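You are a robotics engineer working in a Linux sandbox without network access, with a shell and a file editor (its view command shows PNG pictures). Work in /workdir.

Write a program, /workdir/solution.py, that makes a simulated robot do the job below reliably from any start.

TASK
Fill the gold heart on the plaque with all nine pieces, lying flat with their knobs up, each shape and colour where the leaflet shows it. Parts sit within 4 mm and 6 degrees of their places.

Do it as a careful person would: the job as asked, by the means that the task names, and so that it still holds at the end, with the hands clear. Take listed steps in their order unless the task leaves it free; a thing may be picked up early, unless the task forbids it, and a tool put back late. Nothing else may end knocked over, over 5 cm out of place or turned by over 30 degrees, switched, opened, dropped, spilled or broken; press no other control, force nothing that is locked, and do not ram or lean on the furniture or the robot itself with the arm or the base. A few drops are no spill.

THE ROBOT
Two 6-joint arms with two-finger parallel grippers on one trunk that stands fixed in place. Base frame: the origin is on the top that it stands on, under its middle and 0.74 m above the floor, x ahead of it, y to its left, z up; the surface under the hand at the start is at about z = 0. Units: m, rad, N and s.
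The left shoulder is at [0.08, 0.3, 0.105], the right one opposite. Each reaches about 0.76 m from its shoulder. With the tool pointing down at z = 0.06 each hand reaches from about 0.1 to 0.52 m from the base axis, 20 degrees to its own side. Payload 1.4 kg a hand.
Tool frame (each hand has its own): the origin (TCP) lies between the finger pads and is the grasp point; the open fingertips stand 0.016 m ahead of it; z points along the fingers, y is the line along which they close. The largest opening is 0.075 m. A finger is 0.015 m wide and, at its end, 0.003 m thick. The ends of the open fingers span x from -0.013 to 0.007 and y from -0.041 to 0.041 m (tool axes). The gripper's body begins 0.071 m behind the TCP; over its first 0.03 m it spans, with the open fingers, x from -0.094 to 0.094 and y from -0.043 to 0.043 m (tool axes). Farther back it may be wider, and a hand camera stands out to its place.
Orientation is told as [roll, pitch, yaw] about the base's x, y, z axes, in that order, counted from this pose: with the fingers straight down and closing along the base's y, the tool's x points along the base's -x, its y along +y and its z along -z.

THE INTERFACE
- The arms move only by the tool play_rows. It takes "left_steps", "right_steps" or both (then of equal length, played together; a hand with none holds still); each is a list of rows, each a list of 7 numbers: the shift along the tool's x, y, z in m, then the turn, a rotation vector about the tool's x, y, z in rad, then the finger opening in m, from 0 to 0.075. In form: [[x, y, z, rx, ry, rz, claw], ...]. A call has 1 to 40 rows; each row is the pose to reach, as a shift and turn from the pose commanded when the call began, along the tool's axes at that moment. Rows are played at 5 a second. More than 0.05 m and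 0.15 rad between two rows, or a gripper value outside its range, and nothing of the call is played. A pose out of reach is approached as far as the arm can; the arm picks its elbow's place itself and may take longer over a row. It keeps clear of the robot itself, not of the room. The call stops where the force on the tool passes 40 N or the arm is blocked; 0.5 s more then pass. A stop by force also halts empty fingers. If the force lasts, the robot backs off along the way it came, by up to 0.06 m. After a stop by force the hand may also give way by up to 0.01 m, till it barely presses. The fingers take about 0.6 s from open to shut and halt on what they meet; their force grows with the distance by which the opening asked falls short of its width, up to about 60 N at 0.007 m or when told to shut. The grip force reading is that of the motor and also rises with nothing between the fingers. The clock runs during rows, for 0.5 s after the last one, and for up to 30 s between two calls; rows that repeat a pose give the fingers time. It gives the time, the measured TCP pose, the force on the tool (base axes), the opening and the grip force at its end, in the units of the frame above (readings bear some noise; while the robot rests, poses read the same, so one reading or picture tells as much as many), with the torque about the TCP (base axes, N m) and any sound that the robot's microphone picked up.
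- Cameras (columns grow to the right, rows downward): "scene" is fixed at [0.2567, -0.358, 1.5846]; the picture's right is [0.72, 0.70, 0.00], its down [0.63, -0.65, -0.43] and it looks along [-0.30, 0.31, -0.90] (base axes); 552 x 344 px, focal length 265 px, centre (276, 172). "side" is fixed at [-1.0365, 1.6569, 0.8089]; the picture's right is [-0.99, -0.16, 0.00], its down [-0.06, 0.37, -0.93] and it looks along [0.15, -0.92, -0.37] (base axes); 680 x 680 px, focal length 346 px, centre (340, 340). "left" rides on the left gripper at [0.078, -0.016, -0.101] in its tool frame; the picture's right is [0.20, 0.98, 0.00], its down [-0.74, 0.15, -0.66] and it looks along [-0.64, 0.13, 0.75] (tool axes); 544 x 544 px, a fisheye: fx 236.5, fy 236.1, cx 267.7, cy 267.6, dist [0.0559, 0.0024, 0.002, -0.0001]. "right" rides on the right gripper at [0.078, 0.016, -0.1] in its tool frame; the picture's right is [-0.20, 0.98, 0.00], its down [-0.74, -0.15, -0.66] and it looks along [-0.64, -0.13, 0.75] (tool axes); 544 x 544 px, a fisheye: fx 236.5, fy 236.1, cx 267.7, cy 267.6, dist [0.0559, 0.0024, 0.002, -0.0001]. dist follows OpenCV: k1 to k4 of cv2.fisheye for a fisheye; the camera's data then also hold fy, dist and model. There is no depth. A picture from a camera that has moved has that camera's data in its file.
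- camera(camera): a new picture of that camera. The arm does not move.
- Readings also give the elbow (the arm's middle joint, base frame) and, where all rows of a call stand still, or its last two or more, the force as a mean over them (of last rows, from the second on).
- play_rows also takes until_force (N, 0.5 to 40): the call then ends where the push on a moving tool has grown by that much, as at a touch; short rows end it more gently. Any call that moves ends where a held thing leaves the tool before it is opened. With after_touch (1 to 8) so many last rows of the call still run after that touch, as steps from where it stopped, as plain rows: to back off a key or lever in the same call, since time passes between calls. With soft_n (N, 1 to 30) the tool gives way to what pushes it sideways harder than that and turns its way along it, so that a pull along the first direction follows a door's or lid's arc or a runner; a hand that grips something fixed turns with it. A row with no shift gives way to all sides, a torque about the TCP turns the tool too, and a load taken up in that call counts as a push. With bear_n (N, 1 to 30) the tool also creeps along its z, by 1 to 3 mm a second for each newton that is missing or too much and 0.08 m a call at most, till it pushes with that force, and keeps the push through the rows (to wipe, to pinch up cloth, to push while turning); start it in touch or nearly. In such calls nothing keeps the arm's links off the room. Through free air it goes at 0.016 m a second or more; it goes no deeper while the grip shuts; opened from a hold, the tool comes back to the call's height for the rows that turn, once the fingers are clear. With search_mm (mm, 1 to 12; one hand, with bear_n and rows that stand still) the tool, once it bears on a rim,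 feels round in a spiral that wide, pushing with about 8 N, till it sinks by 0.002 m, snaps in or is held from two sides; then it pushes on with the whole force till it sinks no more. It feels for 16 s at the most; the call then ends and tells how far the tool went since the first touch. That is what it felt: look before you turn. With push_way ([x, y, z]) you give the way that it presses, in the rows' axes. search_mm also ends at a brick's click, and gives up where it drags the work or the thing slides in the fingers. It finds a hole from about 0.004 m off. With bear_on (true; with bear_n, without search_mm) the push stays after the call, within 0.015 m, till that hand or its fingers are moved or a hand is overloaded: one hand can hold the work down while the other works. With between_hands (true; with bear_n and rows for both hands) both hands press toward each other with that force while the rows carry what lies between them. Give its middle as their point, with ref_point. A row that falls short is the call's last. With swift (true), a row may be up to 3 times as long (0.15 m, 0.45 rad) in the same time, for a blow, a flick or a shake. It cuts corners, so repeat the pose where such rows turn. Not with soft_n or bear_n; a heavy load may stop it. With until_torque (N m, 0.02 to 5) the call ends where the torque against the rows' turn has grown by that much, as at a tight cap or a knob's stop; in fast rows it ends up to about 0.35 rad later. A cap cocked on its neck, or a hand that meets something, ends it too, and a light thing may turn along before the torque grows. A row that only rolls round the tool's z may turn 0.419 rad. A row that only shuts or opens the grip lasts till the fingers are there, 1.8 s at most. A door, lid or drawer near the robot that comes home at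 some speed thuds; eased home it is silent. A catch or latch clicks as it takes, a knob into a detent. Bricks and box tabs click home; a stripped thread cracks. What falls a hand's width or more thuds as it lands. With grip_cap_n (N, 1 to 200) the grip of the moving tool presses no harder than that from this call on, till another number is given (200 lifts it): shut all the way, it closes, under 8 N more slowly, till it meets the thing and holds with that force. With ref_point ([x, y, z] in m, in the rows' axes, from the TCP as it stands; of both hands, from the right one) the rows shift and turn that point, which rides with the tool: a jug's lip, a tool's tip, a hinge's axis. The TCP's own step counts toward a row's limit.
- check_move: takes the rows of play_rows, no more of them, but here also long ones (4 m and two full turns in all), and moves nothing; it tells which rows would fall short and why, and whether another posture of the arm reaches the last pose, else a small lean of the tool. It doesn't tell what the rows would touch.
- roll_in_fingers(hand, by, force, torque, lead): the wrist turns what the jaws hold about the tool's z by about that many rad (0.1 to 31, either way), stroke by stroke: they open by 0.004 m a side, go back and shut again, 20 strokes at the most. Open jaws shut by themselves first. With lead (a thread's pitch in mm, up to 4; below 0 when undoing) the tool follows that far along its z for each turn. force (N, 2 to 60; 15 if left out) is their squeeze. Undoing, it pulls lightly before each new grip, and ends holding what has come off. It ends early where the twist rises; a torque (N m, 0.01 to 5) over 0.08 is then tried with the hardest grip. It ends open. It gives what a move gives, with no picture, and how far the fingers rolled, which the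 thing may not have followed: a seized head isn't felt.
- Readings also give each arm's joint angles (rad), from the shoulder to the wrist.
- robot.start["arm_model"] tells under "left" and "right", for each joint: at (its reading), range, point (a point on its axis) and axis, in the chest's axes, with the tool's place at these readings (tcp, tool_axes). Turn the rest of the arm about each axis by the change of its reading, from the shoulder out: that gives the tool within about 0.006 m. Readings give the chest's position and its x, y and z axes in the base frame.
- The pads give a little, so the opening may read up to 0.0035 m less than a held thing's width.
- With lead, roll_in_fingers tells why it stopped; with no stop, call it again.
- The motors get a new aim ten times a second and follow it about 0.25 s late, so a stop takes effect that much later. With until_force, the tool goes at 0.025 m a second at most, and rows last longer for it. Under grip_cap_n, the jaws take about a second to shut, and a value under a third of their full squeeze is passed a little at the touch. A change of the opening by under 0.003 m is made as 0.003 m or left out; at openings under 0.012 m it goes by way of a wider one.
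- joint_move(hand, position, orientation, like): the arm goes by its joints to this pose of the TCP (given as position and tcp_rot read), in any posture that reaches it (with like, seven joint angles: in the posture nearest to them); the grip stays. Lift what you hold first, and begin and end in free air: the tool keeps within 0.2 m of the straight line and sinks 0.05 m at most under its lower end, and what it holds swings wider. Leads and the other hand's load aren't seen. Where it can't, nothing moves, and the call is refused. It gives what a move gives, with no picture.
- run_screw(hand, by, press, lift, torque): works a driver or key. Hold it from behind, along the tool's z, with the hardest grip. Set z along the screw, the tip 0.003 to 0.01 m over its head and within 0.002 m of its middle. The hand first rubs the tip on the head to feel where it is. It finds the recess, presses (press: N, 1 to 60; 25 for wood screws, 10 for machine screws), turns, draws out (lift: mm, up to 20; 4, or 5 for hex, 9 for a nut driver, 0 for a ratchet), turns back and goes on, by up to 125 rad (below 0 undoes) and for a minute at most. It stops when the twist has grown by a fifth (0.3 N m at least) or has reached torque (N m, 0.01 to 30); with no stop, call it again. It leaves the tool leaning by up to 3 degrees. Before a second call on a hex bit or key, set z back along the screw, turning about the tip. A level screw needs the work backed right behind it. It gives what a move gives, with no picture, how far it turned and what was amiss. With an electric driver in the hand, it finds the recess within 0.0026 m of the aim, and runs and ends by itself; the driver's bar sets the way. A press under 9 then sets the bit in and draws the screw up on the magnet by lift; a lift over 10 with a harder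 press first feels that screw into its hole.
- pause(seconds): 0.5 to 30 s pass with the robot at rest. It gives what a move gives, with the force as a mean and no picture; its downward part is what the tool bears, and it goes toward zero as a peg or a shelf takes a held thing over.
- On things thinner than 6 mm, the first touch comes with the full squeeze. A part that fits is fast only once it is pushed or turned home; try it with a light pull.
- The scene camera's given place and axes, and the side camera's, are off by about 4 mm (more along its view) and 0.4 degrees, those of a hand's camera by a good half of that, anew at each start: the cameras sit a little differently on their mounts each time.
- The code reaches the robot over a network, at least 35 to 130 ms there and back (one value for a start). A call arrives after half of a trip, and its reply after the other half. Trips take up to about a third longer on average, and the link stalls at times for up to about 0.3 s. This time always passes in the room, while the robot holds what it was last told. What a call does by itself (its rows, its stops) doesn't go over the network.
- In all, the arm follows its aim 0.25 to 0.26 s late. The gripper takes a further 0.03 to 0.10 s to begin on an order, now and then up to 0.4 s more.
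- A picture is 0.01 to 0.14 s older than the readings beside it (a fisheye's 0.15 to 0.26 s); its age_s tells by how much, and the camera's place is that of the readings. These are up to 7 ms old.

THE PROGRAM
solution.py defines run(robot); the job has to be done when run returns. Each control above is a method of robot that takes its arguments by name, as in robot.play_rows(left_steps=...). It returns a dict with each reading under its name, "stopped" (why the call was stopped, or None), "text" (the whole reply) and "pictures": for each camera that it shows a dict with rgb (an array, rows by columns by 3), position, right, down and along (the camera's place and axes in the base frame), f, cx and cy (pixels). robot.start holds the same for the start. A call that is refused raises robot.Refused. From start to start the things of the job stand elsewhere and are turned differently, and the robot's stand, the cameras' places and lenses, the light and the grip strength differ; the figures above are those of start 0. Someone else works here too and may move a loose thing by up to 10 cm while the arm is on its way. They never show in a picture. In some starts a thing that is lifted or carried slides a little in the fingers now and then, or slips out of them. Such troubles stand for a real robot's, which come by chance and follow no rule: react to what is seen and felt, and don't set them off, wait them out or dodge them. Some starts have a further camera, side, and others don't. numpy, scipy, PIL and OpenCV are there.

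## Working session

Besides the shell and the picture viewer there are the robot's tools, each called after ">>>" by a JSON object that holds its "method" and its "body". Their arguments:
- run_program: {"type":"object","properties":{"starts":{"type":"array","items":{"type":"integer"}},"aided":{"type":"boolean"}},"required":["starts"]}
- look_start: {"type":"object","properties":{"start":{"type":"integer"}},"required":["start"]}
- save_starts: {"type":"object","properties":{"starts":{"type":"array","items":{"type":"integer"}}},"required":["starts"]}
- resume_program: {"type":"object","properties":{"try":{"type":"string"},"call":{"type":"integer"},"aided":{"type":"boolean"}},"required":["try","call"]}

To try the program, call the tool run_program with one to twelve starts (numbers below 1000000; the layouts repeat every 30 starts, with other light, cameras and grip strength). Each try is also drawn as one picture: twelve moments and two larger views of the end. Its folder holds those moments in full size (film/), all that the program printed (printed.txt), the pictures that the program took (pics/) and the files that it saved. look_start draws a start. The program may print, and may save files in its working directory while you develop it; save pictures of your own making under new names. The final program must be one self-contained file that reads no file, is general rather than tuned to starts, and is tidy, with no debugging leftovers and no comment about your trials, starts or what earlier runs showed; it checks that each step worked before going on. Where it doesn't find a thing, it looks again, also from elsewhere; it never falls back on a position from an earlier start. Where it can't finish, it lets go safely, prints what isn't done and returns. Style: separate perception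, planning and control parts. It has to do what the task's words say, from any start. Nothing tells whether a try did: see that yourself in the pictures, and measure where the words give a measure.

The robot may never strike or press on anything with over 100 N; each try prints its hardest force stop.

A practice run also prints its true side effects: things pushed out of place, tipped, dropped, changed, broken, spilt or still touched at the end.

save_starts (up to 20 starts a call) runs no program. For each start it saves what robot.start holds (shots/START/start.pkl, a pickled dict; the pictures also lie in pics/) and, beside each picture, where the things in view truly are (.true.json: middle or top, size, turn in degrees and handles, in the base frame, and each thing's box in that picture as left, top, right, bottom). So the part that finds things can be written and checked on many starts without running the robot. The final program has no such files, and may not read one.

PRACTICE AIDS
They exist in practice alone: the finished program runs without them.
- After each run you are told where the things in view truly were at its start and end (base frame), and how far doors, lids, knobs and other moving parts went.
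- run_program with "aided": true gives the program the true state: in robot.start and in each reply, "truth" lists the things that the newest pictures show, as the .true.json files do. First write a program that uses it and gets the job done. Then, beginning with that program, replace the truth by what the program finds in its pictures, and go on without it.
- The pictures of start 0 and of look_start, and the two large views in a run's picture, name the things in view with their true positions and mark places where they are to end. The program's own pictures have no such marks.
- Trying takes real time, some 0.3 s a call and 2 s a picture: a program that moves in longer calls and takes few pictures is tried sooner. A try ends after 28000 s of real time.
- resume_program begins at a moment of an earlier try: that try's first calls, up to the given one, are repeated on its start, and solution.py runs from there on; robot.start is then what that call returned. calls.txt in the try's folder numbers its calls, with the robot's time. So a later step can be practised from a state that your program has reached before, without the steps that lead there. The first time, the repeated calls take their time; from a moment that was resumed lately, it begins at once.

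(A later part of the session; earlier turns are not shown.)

```bash
cd /workdir && cat src/p5_task.py
```

```text
# ======================================================================================
# The job
# ======================================================================================

HOVER = 0.006           # above the pieces in the heart, for the last lining up
PRESS = 0.003           # how far below the floor the arm aims in seating a piece
FAR_LOOK, NEAR_LOOK = 0.235, 0.195
MOVES_PER_PIECE = 14


class Setback(Exception):
    """A step did not work; the job goes on from what is seen next."""


def note(*words):
    """Progress report."""


class Job:
    def __init__(self, robot):
        self.scene = Scene()
        self.arms = {side: Arm(robot, side, self.scene) for side in ('left', 'right')}
        self.parked = set()
        self.headings = cycle((0.0, 0.9, -0.9, 0.45))       # of the camera, from one look of a search to the next
        self.tried = {piece: [] for piece in PIECES}        # grasps so far: side and tool pose

    # ---- Looking around

    def park(self, arm):
        if arm.side not in self.parked:
            arm.travel(overview(arm, 0.3))
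            self.parked.add(arm.side)

    def use(self, side):
        """The arm of that side, with the other one out of its way."""
        self.park(self.arms['right' if side == 'left' else 'left'])
        self.parked.discard(side)
        return self.arms[side]

    def look_at(self, arm, target, heading, distance):
        tool = viewpoint(arm, self.scene, target, distance, heading)
        if tool is None:
            return None
        self.use(arm.side)
        arm.travel(tool)
        return arm.shoot()

    def nearest_arms(self, target):
        return sorted(self.arms.values(), key=lambda arm: norm(target[:2] - arm.kinematics.base))

    def survey(self):
        """Calibrates the arms and their cameras, and finds the mat, the plaque and the pieces."""
        scene, shots, sightings = self.scene, [], []

        def sight(arm, shot):
            shots.append((arm, shot))
            view = arm.view(shot)
            plaque = update_plaque(scene, view)
            if plaque is not None:
                sightings.append((arm.side, shot.joints, inv(view.tool) @ plaque))

        for arm in self.arms.values():
            taken = []
            for outward in (-0.75, -0.25, 0.3):
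                arm.travel(overview(arm, outward))
                taken.append(arm.shoot())
            self.parked.add(arm.side)
            offsets = [offset for offset in (find_fingers(arm.view(shot)) for shot in taken) if offset is not None]
            if offsets:
                arm.mount = shift(*-np.median(offsets, 0)) @ arm.mount
            for shot in taken:
                sight(arm, shot)
        scene.mat = find_mat([arm.view(shot) for arm, shot in shots])
        if scene.plaque is None:
            self.search(PLAQUE)
        for arm in self.arms.values():
            for heading in (-1.0, 0.0, 1.0):
                shot = self.look_at(arm, scene.plaque[:3, 3], heading, FAR_LOOK)
                if shot:
                    sight(arm, shot)
        if sightings:
            calibrate(self.arms, sightings)
        views = [arm.view(shot) for arm, shot in shots]
        scene.mat = find_mat(views)
        if scene.mat is None:
            raise Setback('the mat was not found')
        best = {}
        for view in views:
            update_plaque(scene, view)
            for piece in PIECES:
                fit = find_piece(view, scene, piece)
                merit = fit and fit.quality + 0.3 * fit.seen - norm(fit.pose[:3, 3] - view.camera[:3, 3])
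                if fit and merit > best.get(piece, -1):
                    best[piece], scene.loose[piece] = merit, at_rest(fit.pose)

    def search(self, thing):
        """Looks over the whole table, starting where the thing was last, till it is found."""
        scene = self.scene
        last = scene.plaque if thing is PLAQUE else scene.last_seen.get(thing)
        middle = np.r_[AHEAD if scene.mat is None else scene.mat, MAT_TOP]
        last = middle if last is None else np.r_[last[:2, 3], MAT_TOP]
        targets = [middle + (x, y, 0) for x in (-0.15, -0.02, 0.11) for y in np.linspace(-0.3, 0.3, 4)]
        for target in [last] * 3 + sorted(targets, key=lambda target: norm(target - last)):
            heading = next(self.headings)
            shots = ((arm, self.look_at(arm, target, heading, FAR_LOOK)) for arm in self.nearest_arms(target))
            view = next((arm.view(shot) for arm, shot in shots if shot), None)
            if view:
                plaque = update_plaque(scene, view)
                update_loose(scene, view, PIECES)
                if thing in scene.loose or thing is PLAQUE and plaque is not None:
                    return
        raise Setback(f'the {thing.name} was not found')

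    def inspect(self):
        """Looks at the heart from both sides, and from more where a piece doesn't show flat in its place."""
        scene, views, fits = self.scene, [], {}
        arms = sorted(self.arms.values(), key=lambda arm: arm.side in self.parked)
        for arm, offset in product(arms, ((0, 0.09), (0, -0.09), (-0.07, 0), (0.06, 0))):
            outward = scene.plaque[:2, 3] - arm.kinematics.base
            target = scene.plaque[:3, 3] + turn(2, np.arctan2(outward[1], outward[0]))[:3, :2] @ offset
            shot = self.look_at(arm, target, 0.0, NEAR_LOOK)
            view = shot and arm.view(shot)
            plaque = view and update_plaque(scene, view)
            if plaque is not None:
                views.append(view.relative_to(plaque))
            if plaque is not None and len(views) > 1:
                fits = {piece: measure_in_heart(views[-3:], scene, piece) for piece in scene.seated}
                for piece, fit in fits.items():
                    note('      flat', piece.name, fit.quality, fit.seen, untwist(inv(piece.slot) @ fit.pose) * 1e3, apply(fit.pose, piece.body)[:, 2].max() * 1e3 - 8)
                fits = {piece: fit for piece, fit in fits.items() if fit.quality > 0.7 and fit.seen > 0.4}
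                if sum(in_place(piece, fit.pose) for piece, fit in fits.items()) == len(scene.seated):
                    break
        for piece in list(scene.seated):
            if piece in fits and in_place(piece, fits[piece].pose):
                scene.seated[piece] = levelled(fits[piece].pose, 0)
            else:
                note('NOT CONFIRMED', piece.name)
                scene.forget(piece)

    # ---- Taking a piece

    def pick(self, arm, piece, grasp):
        """Takes the piece by its knob and lifts it."""
        scene = self.scene
        planned = scene.loose[piece]
        arm.travel(raised(planned @ grasp, max(CARRY_HEIGHT - planned[2, 3] - 0.01, 0.03)))
        view = arm.view()
        update_loose(scene, view, [other for other in PIECES if other is not piece])
        fit = find_piece(view, scene, piece, planned)
        if not fit:
            scene.forget(piece)
            raise Setback(f'the {piece.name} is not where it was')
        placed = scene.loose[piece] = turned_like(piece, at_rest(fit.pose), planned)
        change = untwist(inv(planned) @ placed)
        note('pick change', change * 1e3, fit.quality, fit.seen)
        if norm(change[:3]) > 0.02 or norm(change[3:]) > 0.25 or np.isinf(pose_costs(arm, scene, piece, placed, grasp[None])):
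            raise Setback(f'the {piece.name} needs another grasp')
        arm.opening = PICK_OPENING
        aim = grasp
        for height in (0.026, 0.006, 0.006, 0.006):
            arm.glide([placed @ shift(0, 0, height) @ aim, placed @ aim], 0.005, free=False)
            aimed = placed @ aim
            view = arm.view()
            fit = refit(view, scene, piece, placed, CLOSELY, (8, 5, 3, 2))
            if fit.quality < 0.55 or fit.seen < 0.2:
                note(fit.quality, fit.seen)
                scene.forget(piece)
                raise Setback(f'the {piece.name} is not under the hand')
            placed = scene.loose[piece] = at_rest(fit.pose)
            miss = apply(inv(placed @ grasp) @ view.tool, PAD[None])[0] - PAD
            note('grasp miss', miss * 1e3, fit.quality, fit.seen)
            if abs(miss[0]) < 0.0025 and abs(miss[1]) < 0.0035 and abs(miss[2]) < 0.003:
                break
            aim = aim @ shift(*-0.6 * np.clip(apply(inv(aimed) @ view.tool, PAD[None])[0] - PAD, -0.005, 0.005))
        arm.set_fingers(0.0)
        scene.forget(piece)
        arm.piece = piece
        arm.grip = arm.first_grip = inv(view.tool) @ placed
        if not arm.holds_knob():
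            raise Setback(f'the fingers did not shut on the knob of the {piece.name}')
        arm.glide([raised(arm.tool(), max(CARRY_HEIGHT - placed[2, 3], 0.03))], 0.012)
        self.see_held(arm, arm.view(), just_taken=True)

    def see_held(self, arm, view, just_taken=False):
        """Checks the grip; measures it if the piece was just taken or has clearly slid, and says whether it did."""
        piece = arm.piece
        gain, pixels = (0.0, 0.0) if just_taken else (0.15, 2.0)
        if not arm.holds_knob():
            raise Setback(f'the {piece.name} has slipped out')
        kept = refine([view], piece, view.tool @ arm.grip, (1e-6,) * 6, (2,))
        fit = kept.quality + gain < 1 and find_held(view, piece, turned_like(piece, arm.first_grip, arm.grip))
        note('      held', kept.quality, kept.seen, fit and fit.quality, fit and untwist(inv(view.tool @ arm.grip) @ fit.pose) * 1e3, fit and outline_shift(view, arm.piece, kept.pose, fit.pose))
        if fit and fit.quality > kept.quality + gain and outline_shift(view, piece, kept.pose, fit.pose) >= pixels:
            arm.grip = inv(view.tool) @ fit.pose
            return True
        return False

    # ---- Putting a piece down

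    def let_go(self, arm):
        arm.set_fingers(RELEASE_OPENING)
        arm.piece = None
        arm.dip(0.02, 4)

    def put_down(self, arm, spot):
        """Lays the held piece on the mat."""
        piece = arm.piece
        arm.travel(raised(spot, CARRY_HEIGHT - MAT_TOP) @ inv(arm.grip))
        self.see_held(arm, arm.view())
        arm.glide([raised(spot, height) @ inv(arm.grip) for height in (0.02, -PRESS)], 0.005, free=False)
        self.let_go(arm)
        self.scene.loose[piece] = spot

    def plaque_below(self, arm, view):
        """The plaque's pose, or None, in a view past the held piece."""
        return update_plaque(self.scene, view.hiding(apply(arm.carried(), body) for body in (arm.piece.body, KNOB)))

    def bring_over_heart(self, arm, corner):
        """Carries the piece to above its place, following the plaque if that has moved."""
        scene, piece, height = self.scene, arm.piece, CARRY_HEIGHT
        for _ in range(5):
            grips = arm.grip @ same_looks(piece)
            costs = seating_costs(arm, scene, piece, inv(grips), corner)
            if np.isinf(costs.min()):
                break
            arm.grip = grips[costs.argmin()]
            over = scene.plaque @ piece.slot @ tipped(corner, 0, height - FLOOR, ENTRY_TILT)
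            arm.travel(over @ inv(arm.grip))
            view = arm.view()
            self.see_held(arm, view)
            before, plaque = scene.plaque, self.plaque_below(arm, view)
            if plaque is not None and np.abs(plaque - before)[:2, 3].max() < 0.015:
                return plaque @ piece.slot
            height = CARRY_HEIGHT + (0.05 if plaque is None else 0)
        raise Setback(f'the {piece.name} could not be brought over its place')

    def line_up(self, arm, corner, entry):
        """Brings the piece to where a dip of the shoulder takes it to the entry pose; gives its place as seen."""
        def ready(tolerance):
            above = (inv(slot) @ arm.carried() @ corner.frame)[2, 3] - (entry @ corner.frame)[2, 3]
            miss = untwist(inv(slot @ entry @ corner.frame) @ arm.carried(arm.shoulder_arc(arm.joints, -above)) @ corner.frame)
            note('   crossing', miss * 1e3, 'above', above * 1e3)
            return above > HOVER / 2 and norm(miss[:2]) < tolerance and norm(miss[3:]) < 0.04

        for _ in range(5):
            view = arm.view()
            slid = self.see_held(arm, view)
            before, plaque = self.scene.plaque, self.plaque_below(arm, view)
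            if slid or plaque is None or np.abs(plaque - before)[:2, 3].max() > 0.015:
                return None
            slot = plaque @ arm.piece.slot
            if ready(0.0016):
                break
            for _ in range(4):
                goal = arm.shoulder_arc(arm.joints_for(slot @ entry @ inv(arm.grip)), HOVER)
                if arm.kinematics.slack(goal) < 0 or np.abs(goal - arm.joints).max() > 0.3:
                    return None
                arm.settle(goal)
                if ready(0.0012):
                    break
        return slot

    def seat(self, arm, corner, play, push):
        """Lowers the piece with one corner first, pushes that into its nook and lays the rest down behind it."""
        def height():
            return (inv(slot) @ arm.carried() @ corner.frame)[2, 3]

        piece, back = arm.piece, -corner.mitre * play
        slot = self.bring_over_heart(arm, corner)
        entry = tipped(corner, back, RIM, ENTRY_TILT)
        arm.glide([slot @ raised(entry, up) @ inv(arm.grip) for up in (0.022, HOVER + 0.002)], 0.006)
        slot = self.line_up(arm, corner, entry)
        if slot is None:
            return False
        def tell(what):
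            note(what, untwist(inv(slot @ corner.frame) @ arm.carried() @ corner.frame) * 1e3)
        aim = RIM / 2
        for rows in (6, 3, 3):
            arm.dip(aim - height(), rows)
            tell('dipped')
            if height() < RIM - 0.002:
                break
            aim -= height() - RIM / 2
        else:
            return False
        arm.glide([slot @ tipped(corner, push, RIM / 2, ENTRY_TILT) @ inv(arm.grip)], 0.002, free=False)
        tell('pushed')
        room_for_others = piece.push if len(self.scene.seated) < len(PIECES) - 1 else 0
        stages = [tipped(corner, push, RIM / 4, ENTRY_TILT / 2), tipped(corner, push, 0, 0),
                  tipped(piece.corners[0], room_for_others, -PRESS, 0)]
        arm.glide([slot @ stage @ inv(arm.grip) for stage in stages], 0.004, free=False)
        tell('levelled')
        plaque = self.plaque_below(arm, arm.view())
        placed = inv(slot if plaque is None else plaque @ piece.slot) @ arm.carried()
        note('down', untwist(placed) * 1e3, apply(placed, piece.body)[:, 2].max() * 1e3 - 8)
        return arm.holds_knob() and apply(placed, piece.body)[:, 2].max() < PLATE + RIM - 0.002

    def insert(self, arm):
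        """Seats the held piece, leading with its other corners too if it needs more room; lets go and checks it."""
        scene, piece = self.scene, arm.piece
        first = piece.corners[0]
        for number, corner in enumerate([first, first] + piece.corners[1:] + [first]):
            if corner is first or np.isfinite(seating_costs(arm, scene, piece, inv(arm.grip)[None], corner)):
                if self.seat(arm, corner, ENTRY_PLAY * (1.3 if number else 1), piece.push + (0.0024 if number else 0)):
                    break
                note('NOT SEATED', number)
                arm.dip(0.016, 3)
        else:
            raise Setback(f'the {piece.name} does not go in')
        self.let_go(arm)
        scene.seated[piece] = piece.slot
        self.inspect()

    # ---- The whole

    def advance(self, piece):
        """One move of a piece toward its place."""
        scene = self.scene
        if piece not in scene.loose:
            self.search(piece)
        plan = plan_transfer(self.arms, scene, piece, self.tried[piece])
        if plan is None:
            scene.forget(piece)
            raise Setback(f'no hand can take the {piece.name}')
        note('=====', piece.name, plan.side, 'spot', None if plan.spot is None else plan.spot[:2, 3] * 1e3, 'cost', plan.cost)
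        self.tried[piece].append((plan.side, scene.loose[piece] @ plan.grasp))
        arm = self.use(plan.side)
        self.pick(arm, piece, plan.grasp)
        if plan.spot is None:
            self.insert(arm)
        else:
            self.put_down(arm, plan.spot)

    def free_hand(self, arm):
        """After a setback, lays down what the hand still holds and takes the fingers clear."""
        with suppress(Halted):
            arm.make_room()
        if arm.piece:
            self.scene.last_seen[arm.piece] = arm.carried()
            spot = nearest_rest(arm, self.scene) if arm.holds_knob() else None
            with suppress(Setback, Halted):
                if spot is not None:
                    self.put_down(arm, spot)
        with suppress(Halted):
            if arm.piece and arm.holds_knob():
                arm.dip(MAT_TOP - arm.carried()[2, 3], 12)
        with suppress(Halted):
            if arm.piece:
                self.let_go(arm)

    def attempt(self, step, *arguments):
        try:
            step(*arguments)
        except (Setback, Halted) as trouble:
            note('SETBACK', trouble)
            for arm in self.arms.values():
                self.free_hand(arm)

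    def run(self):
        scene = self.scene
        for _ in range(3):
            if scene.mat is None or scene.plaque is None:
                self.attempt(self.survey)
        moves_left = dict.fromkeys(PIECES, MOVES_PER_PIECE if scene.mat is not None and scene.plaque is not None else 0)
        while piece := next((piece for piece in PIECES if piece not in scene.seated and moves_left[piece]), None):
            moves_left[piece] -= 1
            self.attempt(self.advance, piece)
        for arm in self.arms.values():
            self.attempt(self.park, arm)
        missing = [piece.name for piece in PIECES if piece not in scene.seated]
        print('Not in place: ' + ', '.join(missing) if missing else 'All nine pieces lie in the heart.')


def run(robot):
    Job(robot).run()
```

```bash
cd /workdir && cat src/p3_planning.py
```

```text
# ======================================================================================
# Planning
# ======================================================================================

Transfer = namedtuple('Transfer', 'side grasp spot cost')
AZIMUTH, SHOULDER, ELBOW, PITCH, SWING, ROLL = range(6)
LEAST_SLACK, LEAST_ELBOW = 0.04, 0.25
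PAD = np.array([-0.001, 0.0, 0.008])    # the point between the pads that goes on the knob's axis
TIP_GAP = 0.003                         # between the fingertips and the plate
PICK_OPENING, RELEASE_OPENING = 0.028, 0.022
ENTRY_TILT, ENTRY_PLAY = 0.17, 0.0035   # of a piece that enters the heart corner first
CARRY_HEIGHT = 0.062                    # of a piece's underside
# Balls on the left hand (centre, radius) that the upper arm's axis has to stay out of.
HAND_BALLS = np.array([(0.077, -0.017, -0.121, 0.065), (-0.051, 0, -0.069, 0.11), (0, -0.054, -0.058, 0.058),
                       (0, 0.054, -0.058, 0.058), (0, -0.037, 0, 0.055), (0, 0.037, 0, 0.055)])
GRASP_YAWS, GRASP_LEANS = np.radians(np.arange(0, 360, 15)), np.radians([-32, -24, -16, -8, 0, 10, 20])


class Kinematics:
    """One arm. Its joints count from a pose with all links upright and the tool along them."""

    def __init__(self, start, side):
        model, real = start['arm_model'][side], [0, 1, 3, 4, 5, 6]
        points, axes = np.array(model['point'])[real] + start['chest position'], np.array(model['axis'])[real]
        tool = pose(np.array(model['tool_axes']).T, np.add(model['tcp'], start['chest position']))
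        wrist = points[4] + axes[4] * ((points[3] - points[4]) @ axes[4])
        self.base = points[0, :2]
        self.shoulder = norm(points[1, :2] - self.base), points[1, 2]
        self.links = norm(np.diff([*points[1:4], wrist], axis=0))
        self.hand = shift(*-apply(inv(tool), wrist[None])[0])
        joints = self.joints(tool)
        spins = self.jacobian(joints, tool)[3:].T @ tool[:3, :3].T
        ends = np.array(model['range'])[real] - np.array(model['at'])[real, None]
        self.low, self.high = np.sort(joints[:, None] + np.sign((spins * axes).sum(1))[:, None] * ends).T

    def upper_arm(self, joints):
        shoulder = planar(*self.base, 0, joints[..., AZIMUTH]) @ shift(self.shoulder[0], 0, self.shoulder[1])
        return shoulder @ turn(1, joints[..., SHOULDER])

    def tool(self, joints):
        result = self.upper_arm(joints)
        for link, axis, joint in zip(self.links, (1, 1, 0), (ELBOW, PITCH, SWING)):
            result = result @ shift(0, 0, link) @ turn(axis, joints[..., joint])
        return result @ turn(2, joints[..., ROLL]) @ self.hand

    def joints(self, tool):
        """The joints for a tool pose or an array of them; beyond the reach, the elbow comes out straight."""
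        wrist = tool @ inv(self.hand)
        offset = wrist[..., :2, 3] - self.base
        azimuth = np.arctan2(offset[..., 1], offset[..., 0])
        r = turn(2, -azimuth) @ wrist
        pitch = np.arctan2(r[..., 0, 2], r[..., 2, 2]) % (2 * np.pi)
        upper, fore, last = self.links
        out = norm(offset) - self.shoulder[0] - last * np.sin(pitch)
        up = wrist[..., 2, 3] - self.shoulder[1] - last * np.cos(pitch)
        elbow = np.arccos(np.clip((out ** 2 + up ** 2 - upper ** 2 - fore ** 2) / (2 * upper * fore), -1, 1))
        shoulder = np.arctan2(out, up) - np.arctan2(fore * np.sin(elbow), upper + fore * np.cos(elbow))
        return np.stack([azimuth, shoulder, elbow, pitch - shoulder - elbow,
                         -np.arcsin(np.clip(r[..., 1, 2], -1, 1)), np.arctan2(r[..., 1, 0], r[..., 1, 1])], -1)

    def jacobian(self, joints, frame):
        """How a frame that rides with the tool moves, in its own axes, for each joint."""
        grip = inv(self.tool(joints)) @ frame
        return np.array([untwist(inv(frame) @ t @ grip) for t in self.tool(joints + 1e-5 * np.eye(6))]).T / 1e-5

    def loads(self, joints):
        """Each joint's friction against its usual one: the shoulder's grows with the arm's lever."""
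        lever = np.sin(np.cumsum(joints[..., SHOULDER:PITCH], -1)) @ self.links[:2]
        return np.where(np.arange(6) == SHOULDER, np.maximum(lever / 0.4, 0.4)[..., None], 1.0)

    def slack(self, joints):
        """How far the joints are from the nearest end of a range."""
        return np.minimum(np.minimum(joints - self.low, self.high - joints).min(-1), joints[..., ELBOW] - LEAST_ELBOW)

    def own_gap(self, joints):
        """How near the hand comes to the upper arm."""
        centres = HAND_BALLS[:, :3] * (1, np.sign(self.base[1]), 1)
        local = apply(inv(self.upper_arm(joints)) @ self.tool(joints), centres)
        return (norm(local - np.clip(local[..., 2:], 0, self.links[0]) * Z) - HAND_BALLS[:, 3]).min(-1)


def grasp_pose(yaw, lean):
    """The tool's pose in a piece's frame, holding the knob."""
    tips = FINGER[0, 1:3] - PAD[0]
    depth = (FINGER[0, 0] - PAD[2]) * np.cos(lean) + np.maximum(*(-x * np.sin(lean) for x in tips))
    return turn(2, yaw) @ shift(0, 0, PLATE + TIP_GAP + depth) @ turn(1, lean) @ TOOL_DOWN @ shift(*-PAD)


def raised(tool, height):
    return shift(0, 0, height) @ tool


def stand_gap(arm, points):
    """For each set of points, how near it comes to the arms' feet or to the trunk."""
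    feet = np.maximum(points[..., 0] - arm.kinematics.base[0] - 0.05, points[..., 2] - 0.08)
    return np.minimum(feet, norm(points[..., :2]) - 0.07).min(-1)


def tipped(corner, forward, height, tilt):
    """A piece's pose against its place, with that corner so far forward and up, and the rest tilted up behind it."""
    return corner.frame @ shift(forward, 0, height) @ turn(1, tilt) @ inv(corner.frame)


def pose_costs(arm, scene, piece, placed, grasps, opening=PICK_OPENING):
    """How awkward it is for an arm to hold a piece there with each grasp; infinite where it can't."""
    tools = placed @ grasps
    joints = arm.joints_for(tools)
    lifted = arm.joints_for(raised(tools, np.maximum(CARRY_HEIGHT - placed[..., 2, 3], 0.02)))
    slack = np.minimum(arm.kinematics.slack(joints), arm.kinematics.slack(lifted))
    fits = slack > LEAST_SLACK
    costs = np.full(fits.shape, np.inf)
    if fits.any():
        points = apply(tools[fits], hand_points(opening))
        room = np.minimum(scene.clearance(points, piece), scene.room_gap(points) - 0.006)
        own = np.min([arm.kinematics.own_gap(q[fits]) for q in (joints, lifted)] + [stand_gap(arm, points)], 0)
        room = np.minimum(room, 0.25 * (own - 0.008))
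        strains = [np.maximum(1.0 - joints[fits][:, ELBOW], 0) / 0.5, tilt_of(tools[fits] @ TOOL_DOWN) / 0.4,
                   np.maximum(0.007 - room, 0) / 0.003, np.maximum(0.25 - slack[fits], 0) / 0.1,
                   joints[fits][:, ROLL] / 2.2]
        costs[fits] = np.where(room > 0, np.square(strains).sum(0), np.inf)
    return costs


def seating_costs(arm, scene, piece, grasps, corner):
    """The same for putting a piece into the heart with that corner first."""
    slot = scene.plaque @ piece.slot
    entry = slot @ tipped(corner, -corner.mitre * ENTRY_PLAY, RIM / 2, ENTRY_TILT)
    return (1.5 * pose_costs(arm, scene, piece, slot, grasps, RELEASE_OPENING)
            + 0.7 * pose_costs(arm, scene, piece, entry, grasps, 2 * KNOB_RADIUS))


def same_looks(piece):
    return turn(2, 2 * np.pi * np.arange(piece.symmetry) / piece.symmetry)


def plan_transfer(arms, scene, piece, shunned=()):
    """The next move of a loose piece: into the heart (spot None), or to a spot from where that is easier."""
    start = scene.loose[piece]
    grasps = grasp_pose(GRASP_YAWS[:, None], GRASP_LEANS)
    picks = {side: pose_costs(arm, scene, piece, start, grasps) for side, arm in arms.items()}
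    for side, tool in shunned:
        moves = inv(tool) @ start @ grasps
        picks[side] += 5 * ((norm(moves[..., :3, 3]) < 0.03) & (np.trace(moves, axis1=-2, axis2=-1) > 3.85))
    places = {side: seating_costs(arm, scene, piece, same_looks(piece)[:, None, None] @ grasps, piece.corners[0]).min(0)
              for side, arm in arms.items()}

    def best(side, costs, spot):
        index = np.unravel_index(costs.argmin(), costs.shape)
        return Transfer(side, grasps[index], spot, costs[index])

    plans = [best(side, picks[side] + places[side], None) for side in arms]
    detour = 4.0
    if min(plan.cost for plan in plans) > detour + min(costs.min() for costs in places.values()):
        count = len(GRASP_YAWS)
        turned = (np.arange(count)[:, None] + np.arange(count)) % count
        spots = scene.free_spots(piece)
        rests = {side: pose_costs(arm, scene, piece, shift(*spots.T)[:, None, None], grasps)[:, turned]
                 for side, arm in arms.items()}
        onward = np.min([(rests[side] + places[side]).min((2, 3)) for side in arms], 0)
        distance = norm(spots[:, :2] - scene.plaque[:2, 3])[:, None]
        onward = np.minimum(onward, 40 + 40 * distance) + 3 * distance + detour
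        for side in arms if len(spots) else ():
            totals = (rests[side] + picks[side]).min((2, 3)) + onward
            spot, yaw = np.unravel_index(totals.argmin(), totals.shape)
            plans.append(best(side, rests[side][spot, yaw] + picks[side] + onward[spot, yaw],
                              planar(*spots[spot], GRASP_YAWS[yaw])))
    plan = min(plans, key=lambda plan: plan.cost)
    return plan if np.isfinite(plan.cost) else None


def nearest_rest(arm, scene):
    """The nearest pose on the mat in which an arm can lay its piece down, or None."""
    here = arm.carried()
    spots = shift(*scene.free_spots(arm.piece).T)[:, None] @ turn(2, GRASP_YAWS)
    costs = pose_costs(arm, scene, arm.piece, spots, inv(arm.grip)) + 10 * norm(spots[..., :2, 3] - here[:2, 3])
    return spots[np.unravel_index(costs.argmin(), costs.shape)] if np.isfinite(costs).any() else None


def overview(arm, outward):
    """A high tool pose near the arm's foot that looks over the table, turned that far toward the arm's own side."""
    azimuth = outward * np.sign(arm.kinematics.base[1])
    return planar(*arm.kinematics.base, 0, azimuth) @ shift(0.26, 0, 0.2) @ turn(1, -0.5) @ TOOL_DOWN


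def viewpoint(arm, scene, target, distance, heading=0.0):
    """A tool pose whose camera sees the target clear of the fingers, as steeply as the arm allows; or None."""
    outward = np.subtract(target[:2], arm.kinematics.base)
    bearing = np.arctan2(outward[1], outward[0])
    leans, turns = np.meshgrid(np.arange(0, 0.75, 0.05), heading * np.linspace(1, 0, 5))
    tools = turn(2, bearing) @ turn(1, -leans.ravel()) @ turn(2, turns.ravel()) @ TOOL_DOWN
    sight = tools[:, :3, :3] @ np.array([-np.sin(0.25), 0, np.cos(0.25)])
    tools = shift(*(target - distance * sight).T) @ tools @ shift(*-arm.mount[:3, 3])
    points = apply(tools, hand_points(OPEN))
    joints = arm.joints_for(tools)
    fits = (arm.kinematics.slack(joints) > 0.08) & (joints[:, ELBOW] > 0.6) & (points[..., 2].min(1) > 0.065)
    fits &= (scene.room_gap(points) > 0.03) & (stand_gap(arm, points) > 0.02)
    fits &= arm.kinematics.own_gap(joints) > 0.03
    return tools[fits.argmax()] if fits.any() else None


def calibrate(arms, sightings):
    """Sets the arms' joint zeros so that all sightings show one level plaque at its known height."""
    def misses(x):
        plaque = inv(planar(x[12], x[13], FLOOR, x[14]))
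        zeros = dict(zip(arms, x[:12].reshape(2, 6)))
        poses = [plaque @ arms[side].kinematics.tool(joints + zeros[side]) @ seen for side, joints, seen in sightings]
        noise = (0.002, 0.002, 0.001, 0.004, 0.004, 0.01)
        return np.concatenate([untwist(placed) / noise for placed in poses] + [x[:12] / 0.035])

    side, joints, seen = sightings[-1]
    last = arms[side].kinematics.tool(joints) @ seen
    x = np.r_[np.zeros(12), last[:2, 3], yaw_of(last)]
    for loss in ('soft_l1', 'cauchy'):
        x = least_squares(misses, x, loss=loss, f_scale=2.0, x_scale=0.01).x
    for arm, zeros in zip(arms.values(), x[:12].reshape(2, 6)):
        arm.zeros = zeros
```

```bash
cd /workdir && cat src/p4_control.py; cat src/dev.py
```

```text
# ======================================================================================
# Control
# ======================================================================================

Shot = namedtuple('Shot', 'picture joints opening')
FRICTION = np.array([0.0055, 0.024, 0.014, 0.011, 0.011, 0.011])     # by how much each joint trails its command
BACK_OFF = np.array([0.007, -0.018, -0.014, 0.014, 0.012, 0.016])
ARCH = 0.008                                                         # how much higher a long move is at its middle


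class Halted(Exception):
    """An arm did not play all its rows."""


class Arm:
    """Moves an arm so that its joints, and not just their commands, end where they should."""

    def __init__(self, robot, side, scene):
        self.robot, self.side, self.scene = robot, side, scene
        self.kinematics = Kinematics(robot.start, side)
        self._read(robot.start)
        self.command, self.anchored, self.opening = self.joints, True, OPEN
        self.zeros = np.zeros(6)
        self.lag = np.c_[np.zeros(6), FRICTION]     # per joint: steady offset and friction
        self.lag_doubt = np.square(FRICTION)[:, None, None] * np.diag([0.16, 0.015])
        picture = robot.start['pictures'][side]
        axes = Rotation.from_matrix(np.array([picture['right'], picture['down'], picture['along']]).T).as_matrix()
        self.mount = inv(self.tool()) @ pose(axes, picture['position'])
        self.grey = mat_colour(picture)
        self.piece = None                           # what it holds
        self.grip = self.first_grip = None          # that piece's pose in the tool frame, now and when taken

    def _read(self, reply):
        rotation = Rotation.from_euler('xyz', reply[self.side + '_tcp_rot']).as_matrix()
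        self.joints = self.kinematics.joints(pose(rotation, reply[self.side + '_position']) @ TOOL_DOWN)
        self.width = reply[self.side + '_gripper_width']
        self.reading = {name: reply[f'{self.side}_{key}'] for name, key in
                        (('position', 'position'), ('orientation', 'tcp_rot'), ('like', 'joint angles'))}

    def tool(self, joints=None):
        return self.kinematics.tool((self.joints if joints is None else joints) + self.zeros)

    def joints_for(self, tool):
        return self.kinematics.joints(tool) - self.zeros

    def carried(self, joints=None):
        return self.tool(joints) @ self.grip

    def outline(self):
        """Points on the hand and its load, in the tool frame."""
        points = hand_points(self.opening)
        return np.r_[points, apply(self.grip, self.piece.body)] if self.piece else points

    def shoot(self):
        shot = Shot(self.robot.camera(camera=self.side)['pictures'][self.side], self.joints, self.width)
        if self.grey is None:
            self.grey = mat_colour(shot.picture)
        return shot

    def view(self, shot=None):
        shot = shot or self.shoot()
        grey = np.full(3, 170.0) if self.grey is None else self.grey
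        return View(shot.picture, grey, self.tool(shot.joints), self.mount, shot.opening)

    def _play(self, commands):
        steps = []
        for start, end in zip([self.command, *commands], commands):
            move = untwist(inv(self.kinematics.tool(start)) @ self.kinematics.tool(end))
            count = int(max(norm(move[:3]) / 0.04, norm(move[3:]) / 0.135, np.abs(end - start).max() / 0.25)) + 1
            steps += list(np.linspace(start, end, count + 1)[1:])
        for first in range(0, len(steps), 40):
            batch = np.array(steps[first:first + 40])
            moves = inv(self.kinematics.tool(self.command)) @ self.kinematics.tool(batch)
            rows = [[*untwist(move).tolist(), self.opening] for move in moves]
            reply = self.robot.play_rows(**{self.side + '_steps': rows})
            self._read(reply)
            self.command = batch[-1]
            trouble = reply['stopped'] or next((reply[key] for key in reply if 'out of reach' in key), None)
            if trouble:
                self.command, self.anchored = self.joints, False
                raise Halted(f'{self.side} arm: {trouble}')

    def _anchor(self):
        """Rows count from the commanded pose, which a stop leaves in doubt: commands the pose that was read."""
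        with suppress(self.robot.Refused):
            joints = self.joints
            reply = self.robot.joint_move(hand=self.side, **self.reading)
            self._read(reply)
            self.command, self.anchored = joints, not reply['stopped']

    def follow(self, path, free=True):
        """Leads each moving joint by its friction. In free air, it learns from where the joints came to rest."""
        if not self.anchored:
            self._anchor()
        path = np.array(path)
        steps = np.diff(np.r_[[self.joints], path], axis=0)
        ways = np.clip(steps / 0.0003, -1, 1)
        commands = path + self.kinematics.loads(path) * (ways * self.lag[:, 1] - self.lag[:, 0])
        commands = np.clip(commands, self.kinematics.low + 0.01, self.kinematics.high - 0.01)
        commands[:, ELBOW] = np.maximum(commands[:, ELBOW], 0.1)
        start = self.joints
        self._play([*commands, commands[-1], commands[-1]])
        self.lag_doubt += (np.square(FRICTION)[:, None, None] * np.diag([0.05, 0.002])
                           * min(norm(self.joints - start) + 0.02, 1))
        if free and self.anchored:
            last_run = np.abs((steps * np.cumprod((ways * ways[-1] > 0)[::-1], 0)[::-1]).sum(0))
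            for joint in np.flatnonzero((last_run > 0.7 * FRICTION) & (np.abs(ways[-1]) == 1)):
                self._learn(joint, ways[-1, joint])

    def _learn(self, joint, way):
        effect, doubt = np.array([1, -way]) * self.kinematics.loads(self.joints)[joint], self.lag_doubt[joint]
        gain = doubt @ effect / (effect @ doubt @ effect + (0.3 * FRICTION[joint]) ** 2)
        self.lag[joint] += gain * (self.joints[joint] - self.command[joint] - effect @ self.lag[joint])
        self.lag[joint, 1] = np.clip(self.lag[joint, 1], 0.7 * FRICTION[joint], 1.5 * FRICTION[joint])
        doubt -= np.outer(gain, effect @ doubt)

    def _leg(self, start, end, pace):
        """Joints along the way from one pose to the next, kept up, off the leaflet and off the upper arm."""
        def lack(gaps):
            return np.maximum(np.minimum(0.03, min(gaps[0], gaps[-1]) + 0.2 * np.minimum(t, 1 - t)) - gaps, 0)

        def points():
            return apply(self.tool(joints), self.outline())

        move = np.diff(self.tool(np.array([start, end]))[:, :3, 3], axis=0)[0]
        t = np.linspace(0, 1, int(max(norm(move) / pace, np.abs(end - start).max() / (4 * pace))) + 3)
        t += 0.4 * t * (1 - t) * (2 * t - 1)
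        joints = start + t[:, None] * (end - start)
        lowest = points()[..., 2].min(1)
        wanted = lowest[0] + t * (lowest[-1] - lowest[0]) + 4 * t * (1 - t) * min(0.1 * norm(move[:2]), ARCH)
        joints = self.shoulder_arc(joints, np.maximum(wanted - lowest, 0))
        joints = self.joints_for(shift(-1.2 * lack(self.scene.leaflet_gap(points()).min(1)), 0, 0) @ self.tool(joints))
        return list(self.stretched(joints, 1.3 * lack(self.kinematics.own_gap(joints)))[1:])

    def stretched(self, joints, distance):
        """The joints with the tool that much farther from the arm's foot."""
        azimuth = joints[..., AZIMUTH]
        return self.joints_for(shift(distance * np.cos(azimuth), distance * np.sin(azimuth), 0) @ self.tool(joints))

    def glide(self, tools, pace=0.008, free=True):
        """Goes through these tool poses at `pace` metres a row."""
        ends = [self.joints] + [self.joints_for(tool) for tool in tools]
        self.follow([q for start, end in zip(ends, ends[1:]) for q in self._leg(start, end, pace)], free)

    def travel(self, goal):
        """Rises till the hand and its load clear all knobs, and crosses to the goal; an empty hand opens up there."""
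        def cleared(tool):
            lowest = apply(tool, self.outline())[:, 2].min()
            return raised(tool, max(CARRY_HEIGHT - lowest, 0))

        if not self.piece and self.opening < OPEN:
            self.glide([raised(cleared(self.tool()), 0.004)], 0.012)
            self.opening = OPEN
        stops = [self.tool(), cleared(self.tool()), cleared(goal)]
        stops = [stop for last, stop in zip(stops, stops[1:]) if np.abs(stop - last).max() > 0.004]
        if stops and np.abs(stops[-1] - goal).max() <= 0.004:
            stops.pop()
        self.glide(stops + [goal], 0.025)

    def make_room(self):
        """Takes the hand away from the upper arm, if it is close to it."""
        lack = 0.04 - self.kinematics.own_gap(self.joints)
        if lack > 0:
            self.glide([raised(self.tool(self.stretched(self.joints, 1.3 * lack)), 0.02)])

    def settle(self, goal):
        """Backs the joints off and brings them to the goal, always from the same side."""
        self.follow([(self.joints + goal + BACK_OFF) / 2] + [goal + share * BACK_OFF for share in (1, 0.66, 0.33, 0)])

    def shoulder_arc(self, joints, height):
        """The joints after the shoulder alone has raised the tool by that much."""
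        result = joints.copy()
        goal = self.tool(joints)[..., 2, 3] + height
        for _ in range(3):
            position = self.tool(result)[..., :3, 3]
            lever = norm(position[..., :2] - self.kinematics.base) - self.kinematics.shoulder[0]
            result[..., SHOULDER] += (position[..., 2] - goal) / np.maximum(lever, 0.05)
        return result

    def dip(self, height, rows):
        """Raises or lowers the tool with the shoulder alone, which keeps it truest to its line."""
        self.follow(np.linspace(self.joints, self.shoulder_arc(self.joints, height), rows + 1)[1:], free=False)

    def set_fingers(self, opening):
        """Relaxes the joints where they stand, and opens or shuts the fingers."""
        self.opening = opening
        self.follow([self.joints] * 3, free=False)

    def holds_knob(self):
        return 2 * KNOB_RADIUS - 0.005 < self.width < 2 * KNOB_RADIUS + 0.003 and self.opening == 0




# ---------------------------------------------------------------- development hooks
import pickle, time, traceback, base64, zlib
np.set_printoptions(precision=1, suppress=True, linewidth=220)
LOG = dict(shots=[], moves=[], events=[], marks={})
STATE = dict(calls=0, truth=None, time=0, job=None)
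BY = {p.name: p for p in PIECES}
RESUME = None
EXPERIMENT = None


class Spy:
    def __init__(self, robot):
        self._robot, self.start, self.Refused = robot, robot.start, robot.Refused

    def __getattr__(self, name):
        def call(**kw):
            reply = getattr(self._robot, name)(**kw)
            STATE['calls'] += 1
            STATE['time'] = reply.get('time_s', STATE['time'])
            if reply.get('truth'):
                STATE['truth'] = reply['truth']
            if reply.get('stopped'):
                note('STOPPED', reply['text'][:300].replace('\n', ' | '))
            return reply
        return call


def note(*words):
    text = [f"[{STATE['calls']} p{len(LOG['shots'])} {STATE['time']:.0f}s]", *[round(float(w), 2) if isinstance(w, float) else w for w in words]]
    with open('notes.txt', 'a') as out:
        print(*text, file=out)
    if str(words[0]).split()[:1] in (['SETBACK'], ['NOT'], ['STOPPED']):
        print(*[str(w)[:90] for w in text])


def named(d):
    return {p.name: t for p, t in d.items()}


def snapshot(job):
    s = job.scene
    arms = {}
    for side, arm in job.arms.items():
        arms[side] = {k: v for k, v in vars(arm).items() if k not in ('robot', 'scene', 'kinematics', 'piece')}
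        arms[side].update(kinematics=vars(arm.kinematics), piece=arm.piece and arm.piece.name)
    return pickle.dumps(dict(arms=arms, parked=job.parked, shunned=named(job.tried), mat=s.mat, plaque=s.plaque,
                             loose=named(s.loose), seated=named(s.seated), last_seen=named(s.last_seen)))


def restore(robot, data):
    d = pickle.loads(data)
    job = Job.__new__(Job)
    s = job.scene = Scene()
    s.mat, s.plaque = d['mat'], d['plaque']
    s.loose, s.seated, s.last_seen, job.tried = ({BY[n]: t for n, t in d[k].items()} for k in ('loose', 'seated', 'last_seen', 'shunned'))
    job.parked, job.arms, job.headings = d['parked'], {}, cycle((0.0, 0.9, -0.9, 0.45))
    for side, a in d['arms'].items():
        arm = job.arms[side] = Arm.__new__(Arm)
        vars(arm).update(a)
        arm.kinematics = Kinematics.__new__(Kinematics)
        vars(arm.kinematics).update(a['kinematics'])
        arm.robot, arm.scene, arm.piece = robot, s, a['piece'] and BY[a['piece']]
    return job


def marked(name):
    inner = getattr(Job, name)

    def method(self, *a, **k):
        LOG['marks'][STATE['calls']] = snapshot(self)
        return inner(self, *a, **k)
    setattr(Job, name, method)


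for _name in ('advance', 'insert', 'inspect', 'seat'):
    marked(_name)
_shoot, _follow = Arm.shoot, Arm.follow


def shoot(self):
    shot = _shoot(self)
    picture = dict(shot.picture)
    del picture['rgb']
    scene = self.scene
    LOG['shots'].append(dict(side=self.side, picture=picture, joints=shot.joints, opening=shot.opening, zeros=self.zeros, mount=self.mount,
                             grey=self.grey, truth=STATE['truth'], call=STATE['calls'], plaque=scene.plaque, mat=scene.mat,
                             loose=named(scene.loose), seated=named(scene.seated), piece=self.piece and self.piece.name, grip=self.grip))
    return shot


def follow(self, path, free=True):
    start, lag = self.joints, self.lag.copy()
    try:
        _follow(self, path, free)
    finally:
        LOG['moves'].append(dict(side=self.side, start=start, path=np.array(path), command=self.command, end=self.joints, lag=lag, free=free,
                                 call=STATE['calls'], width=self.width, opening=self.opening))


Arm.shoot, Arm.follow = shoot, follow


def run(robot):
    began = time.time()
    if RESUME:
        STATE['calls'] = RESUME[0]
        job = restore(Spy(robot), zlib.decompress(base64.b64decode(RESUME[1])))
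    else:
        job = Job(Spy(robot))
    try:
        EXPERIMENT(job) if EXPERIMENT else job.run()
    except Exception:
        print(traceback.format_exc())
    note('zeros', [arm.zeros * 1e3 for arm in job.arms.values()], 'real', time.time() - began, 'cpu', time.process_time())
    LOG['kin'] = {side: vars(arm.kinematics) for side, arm in job.arms.items()}
    pickle.dump(LOG, open('log.pkl', 'wb'))
```

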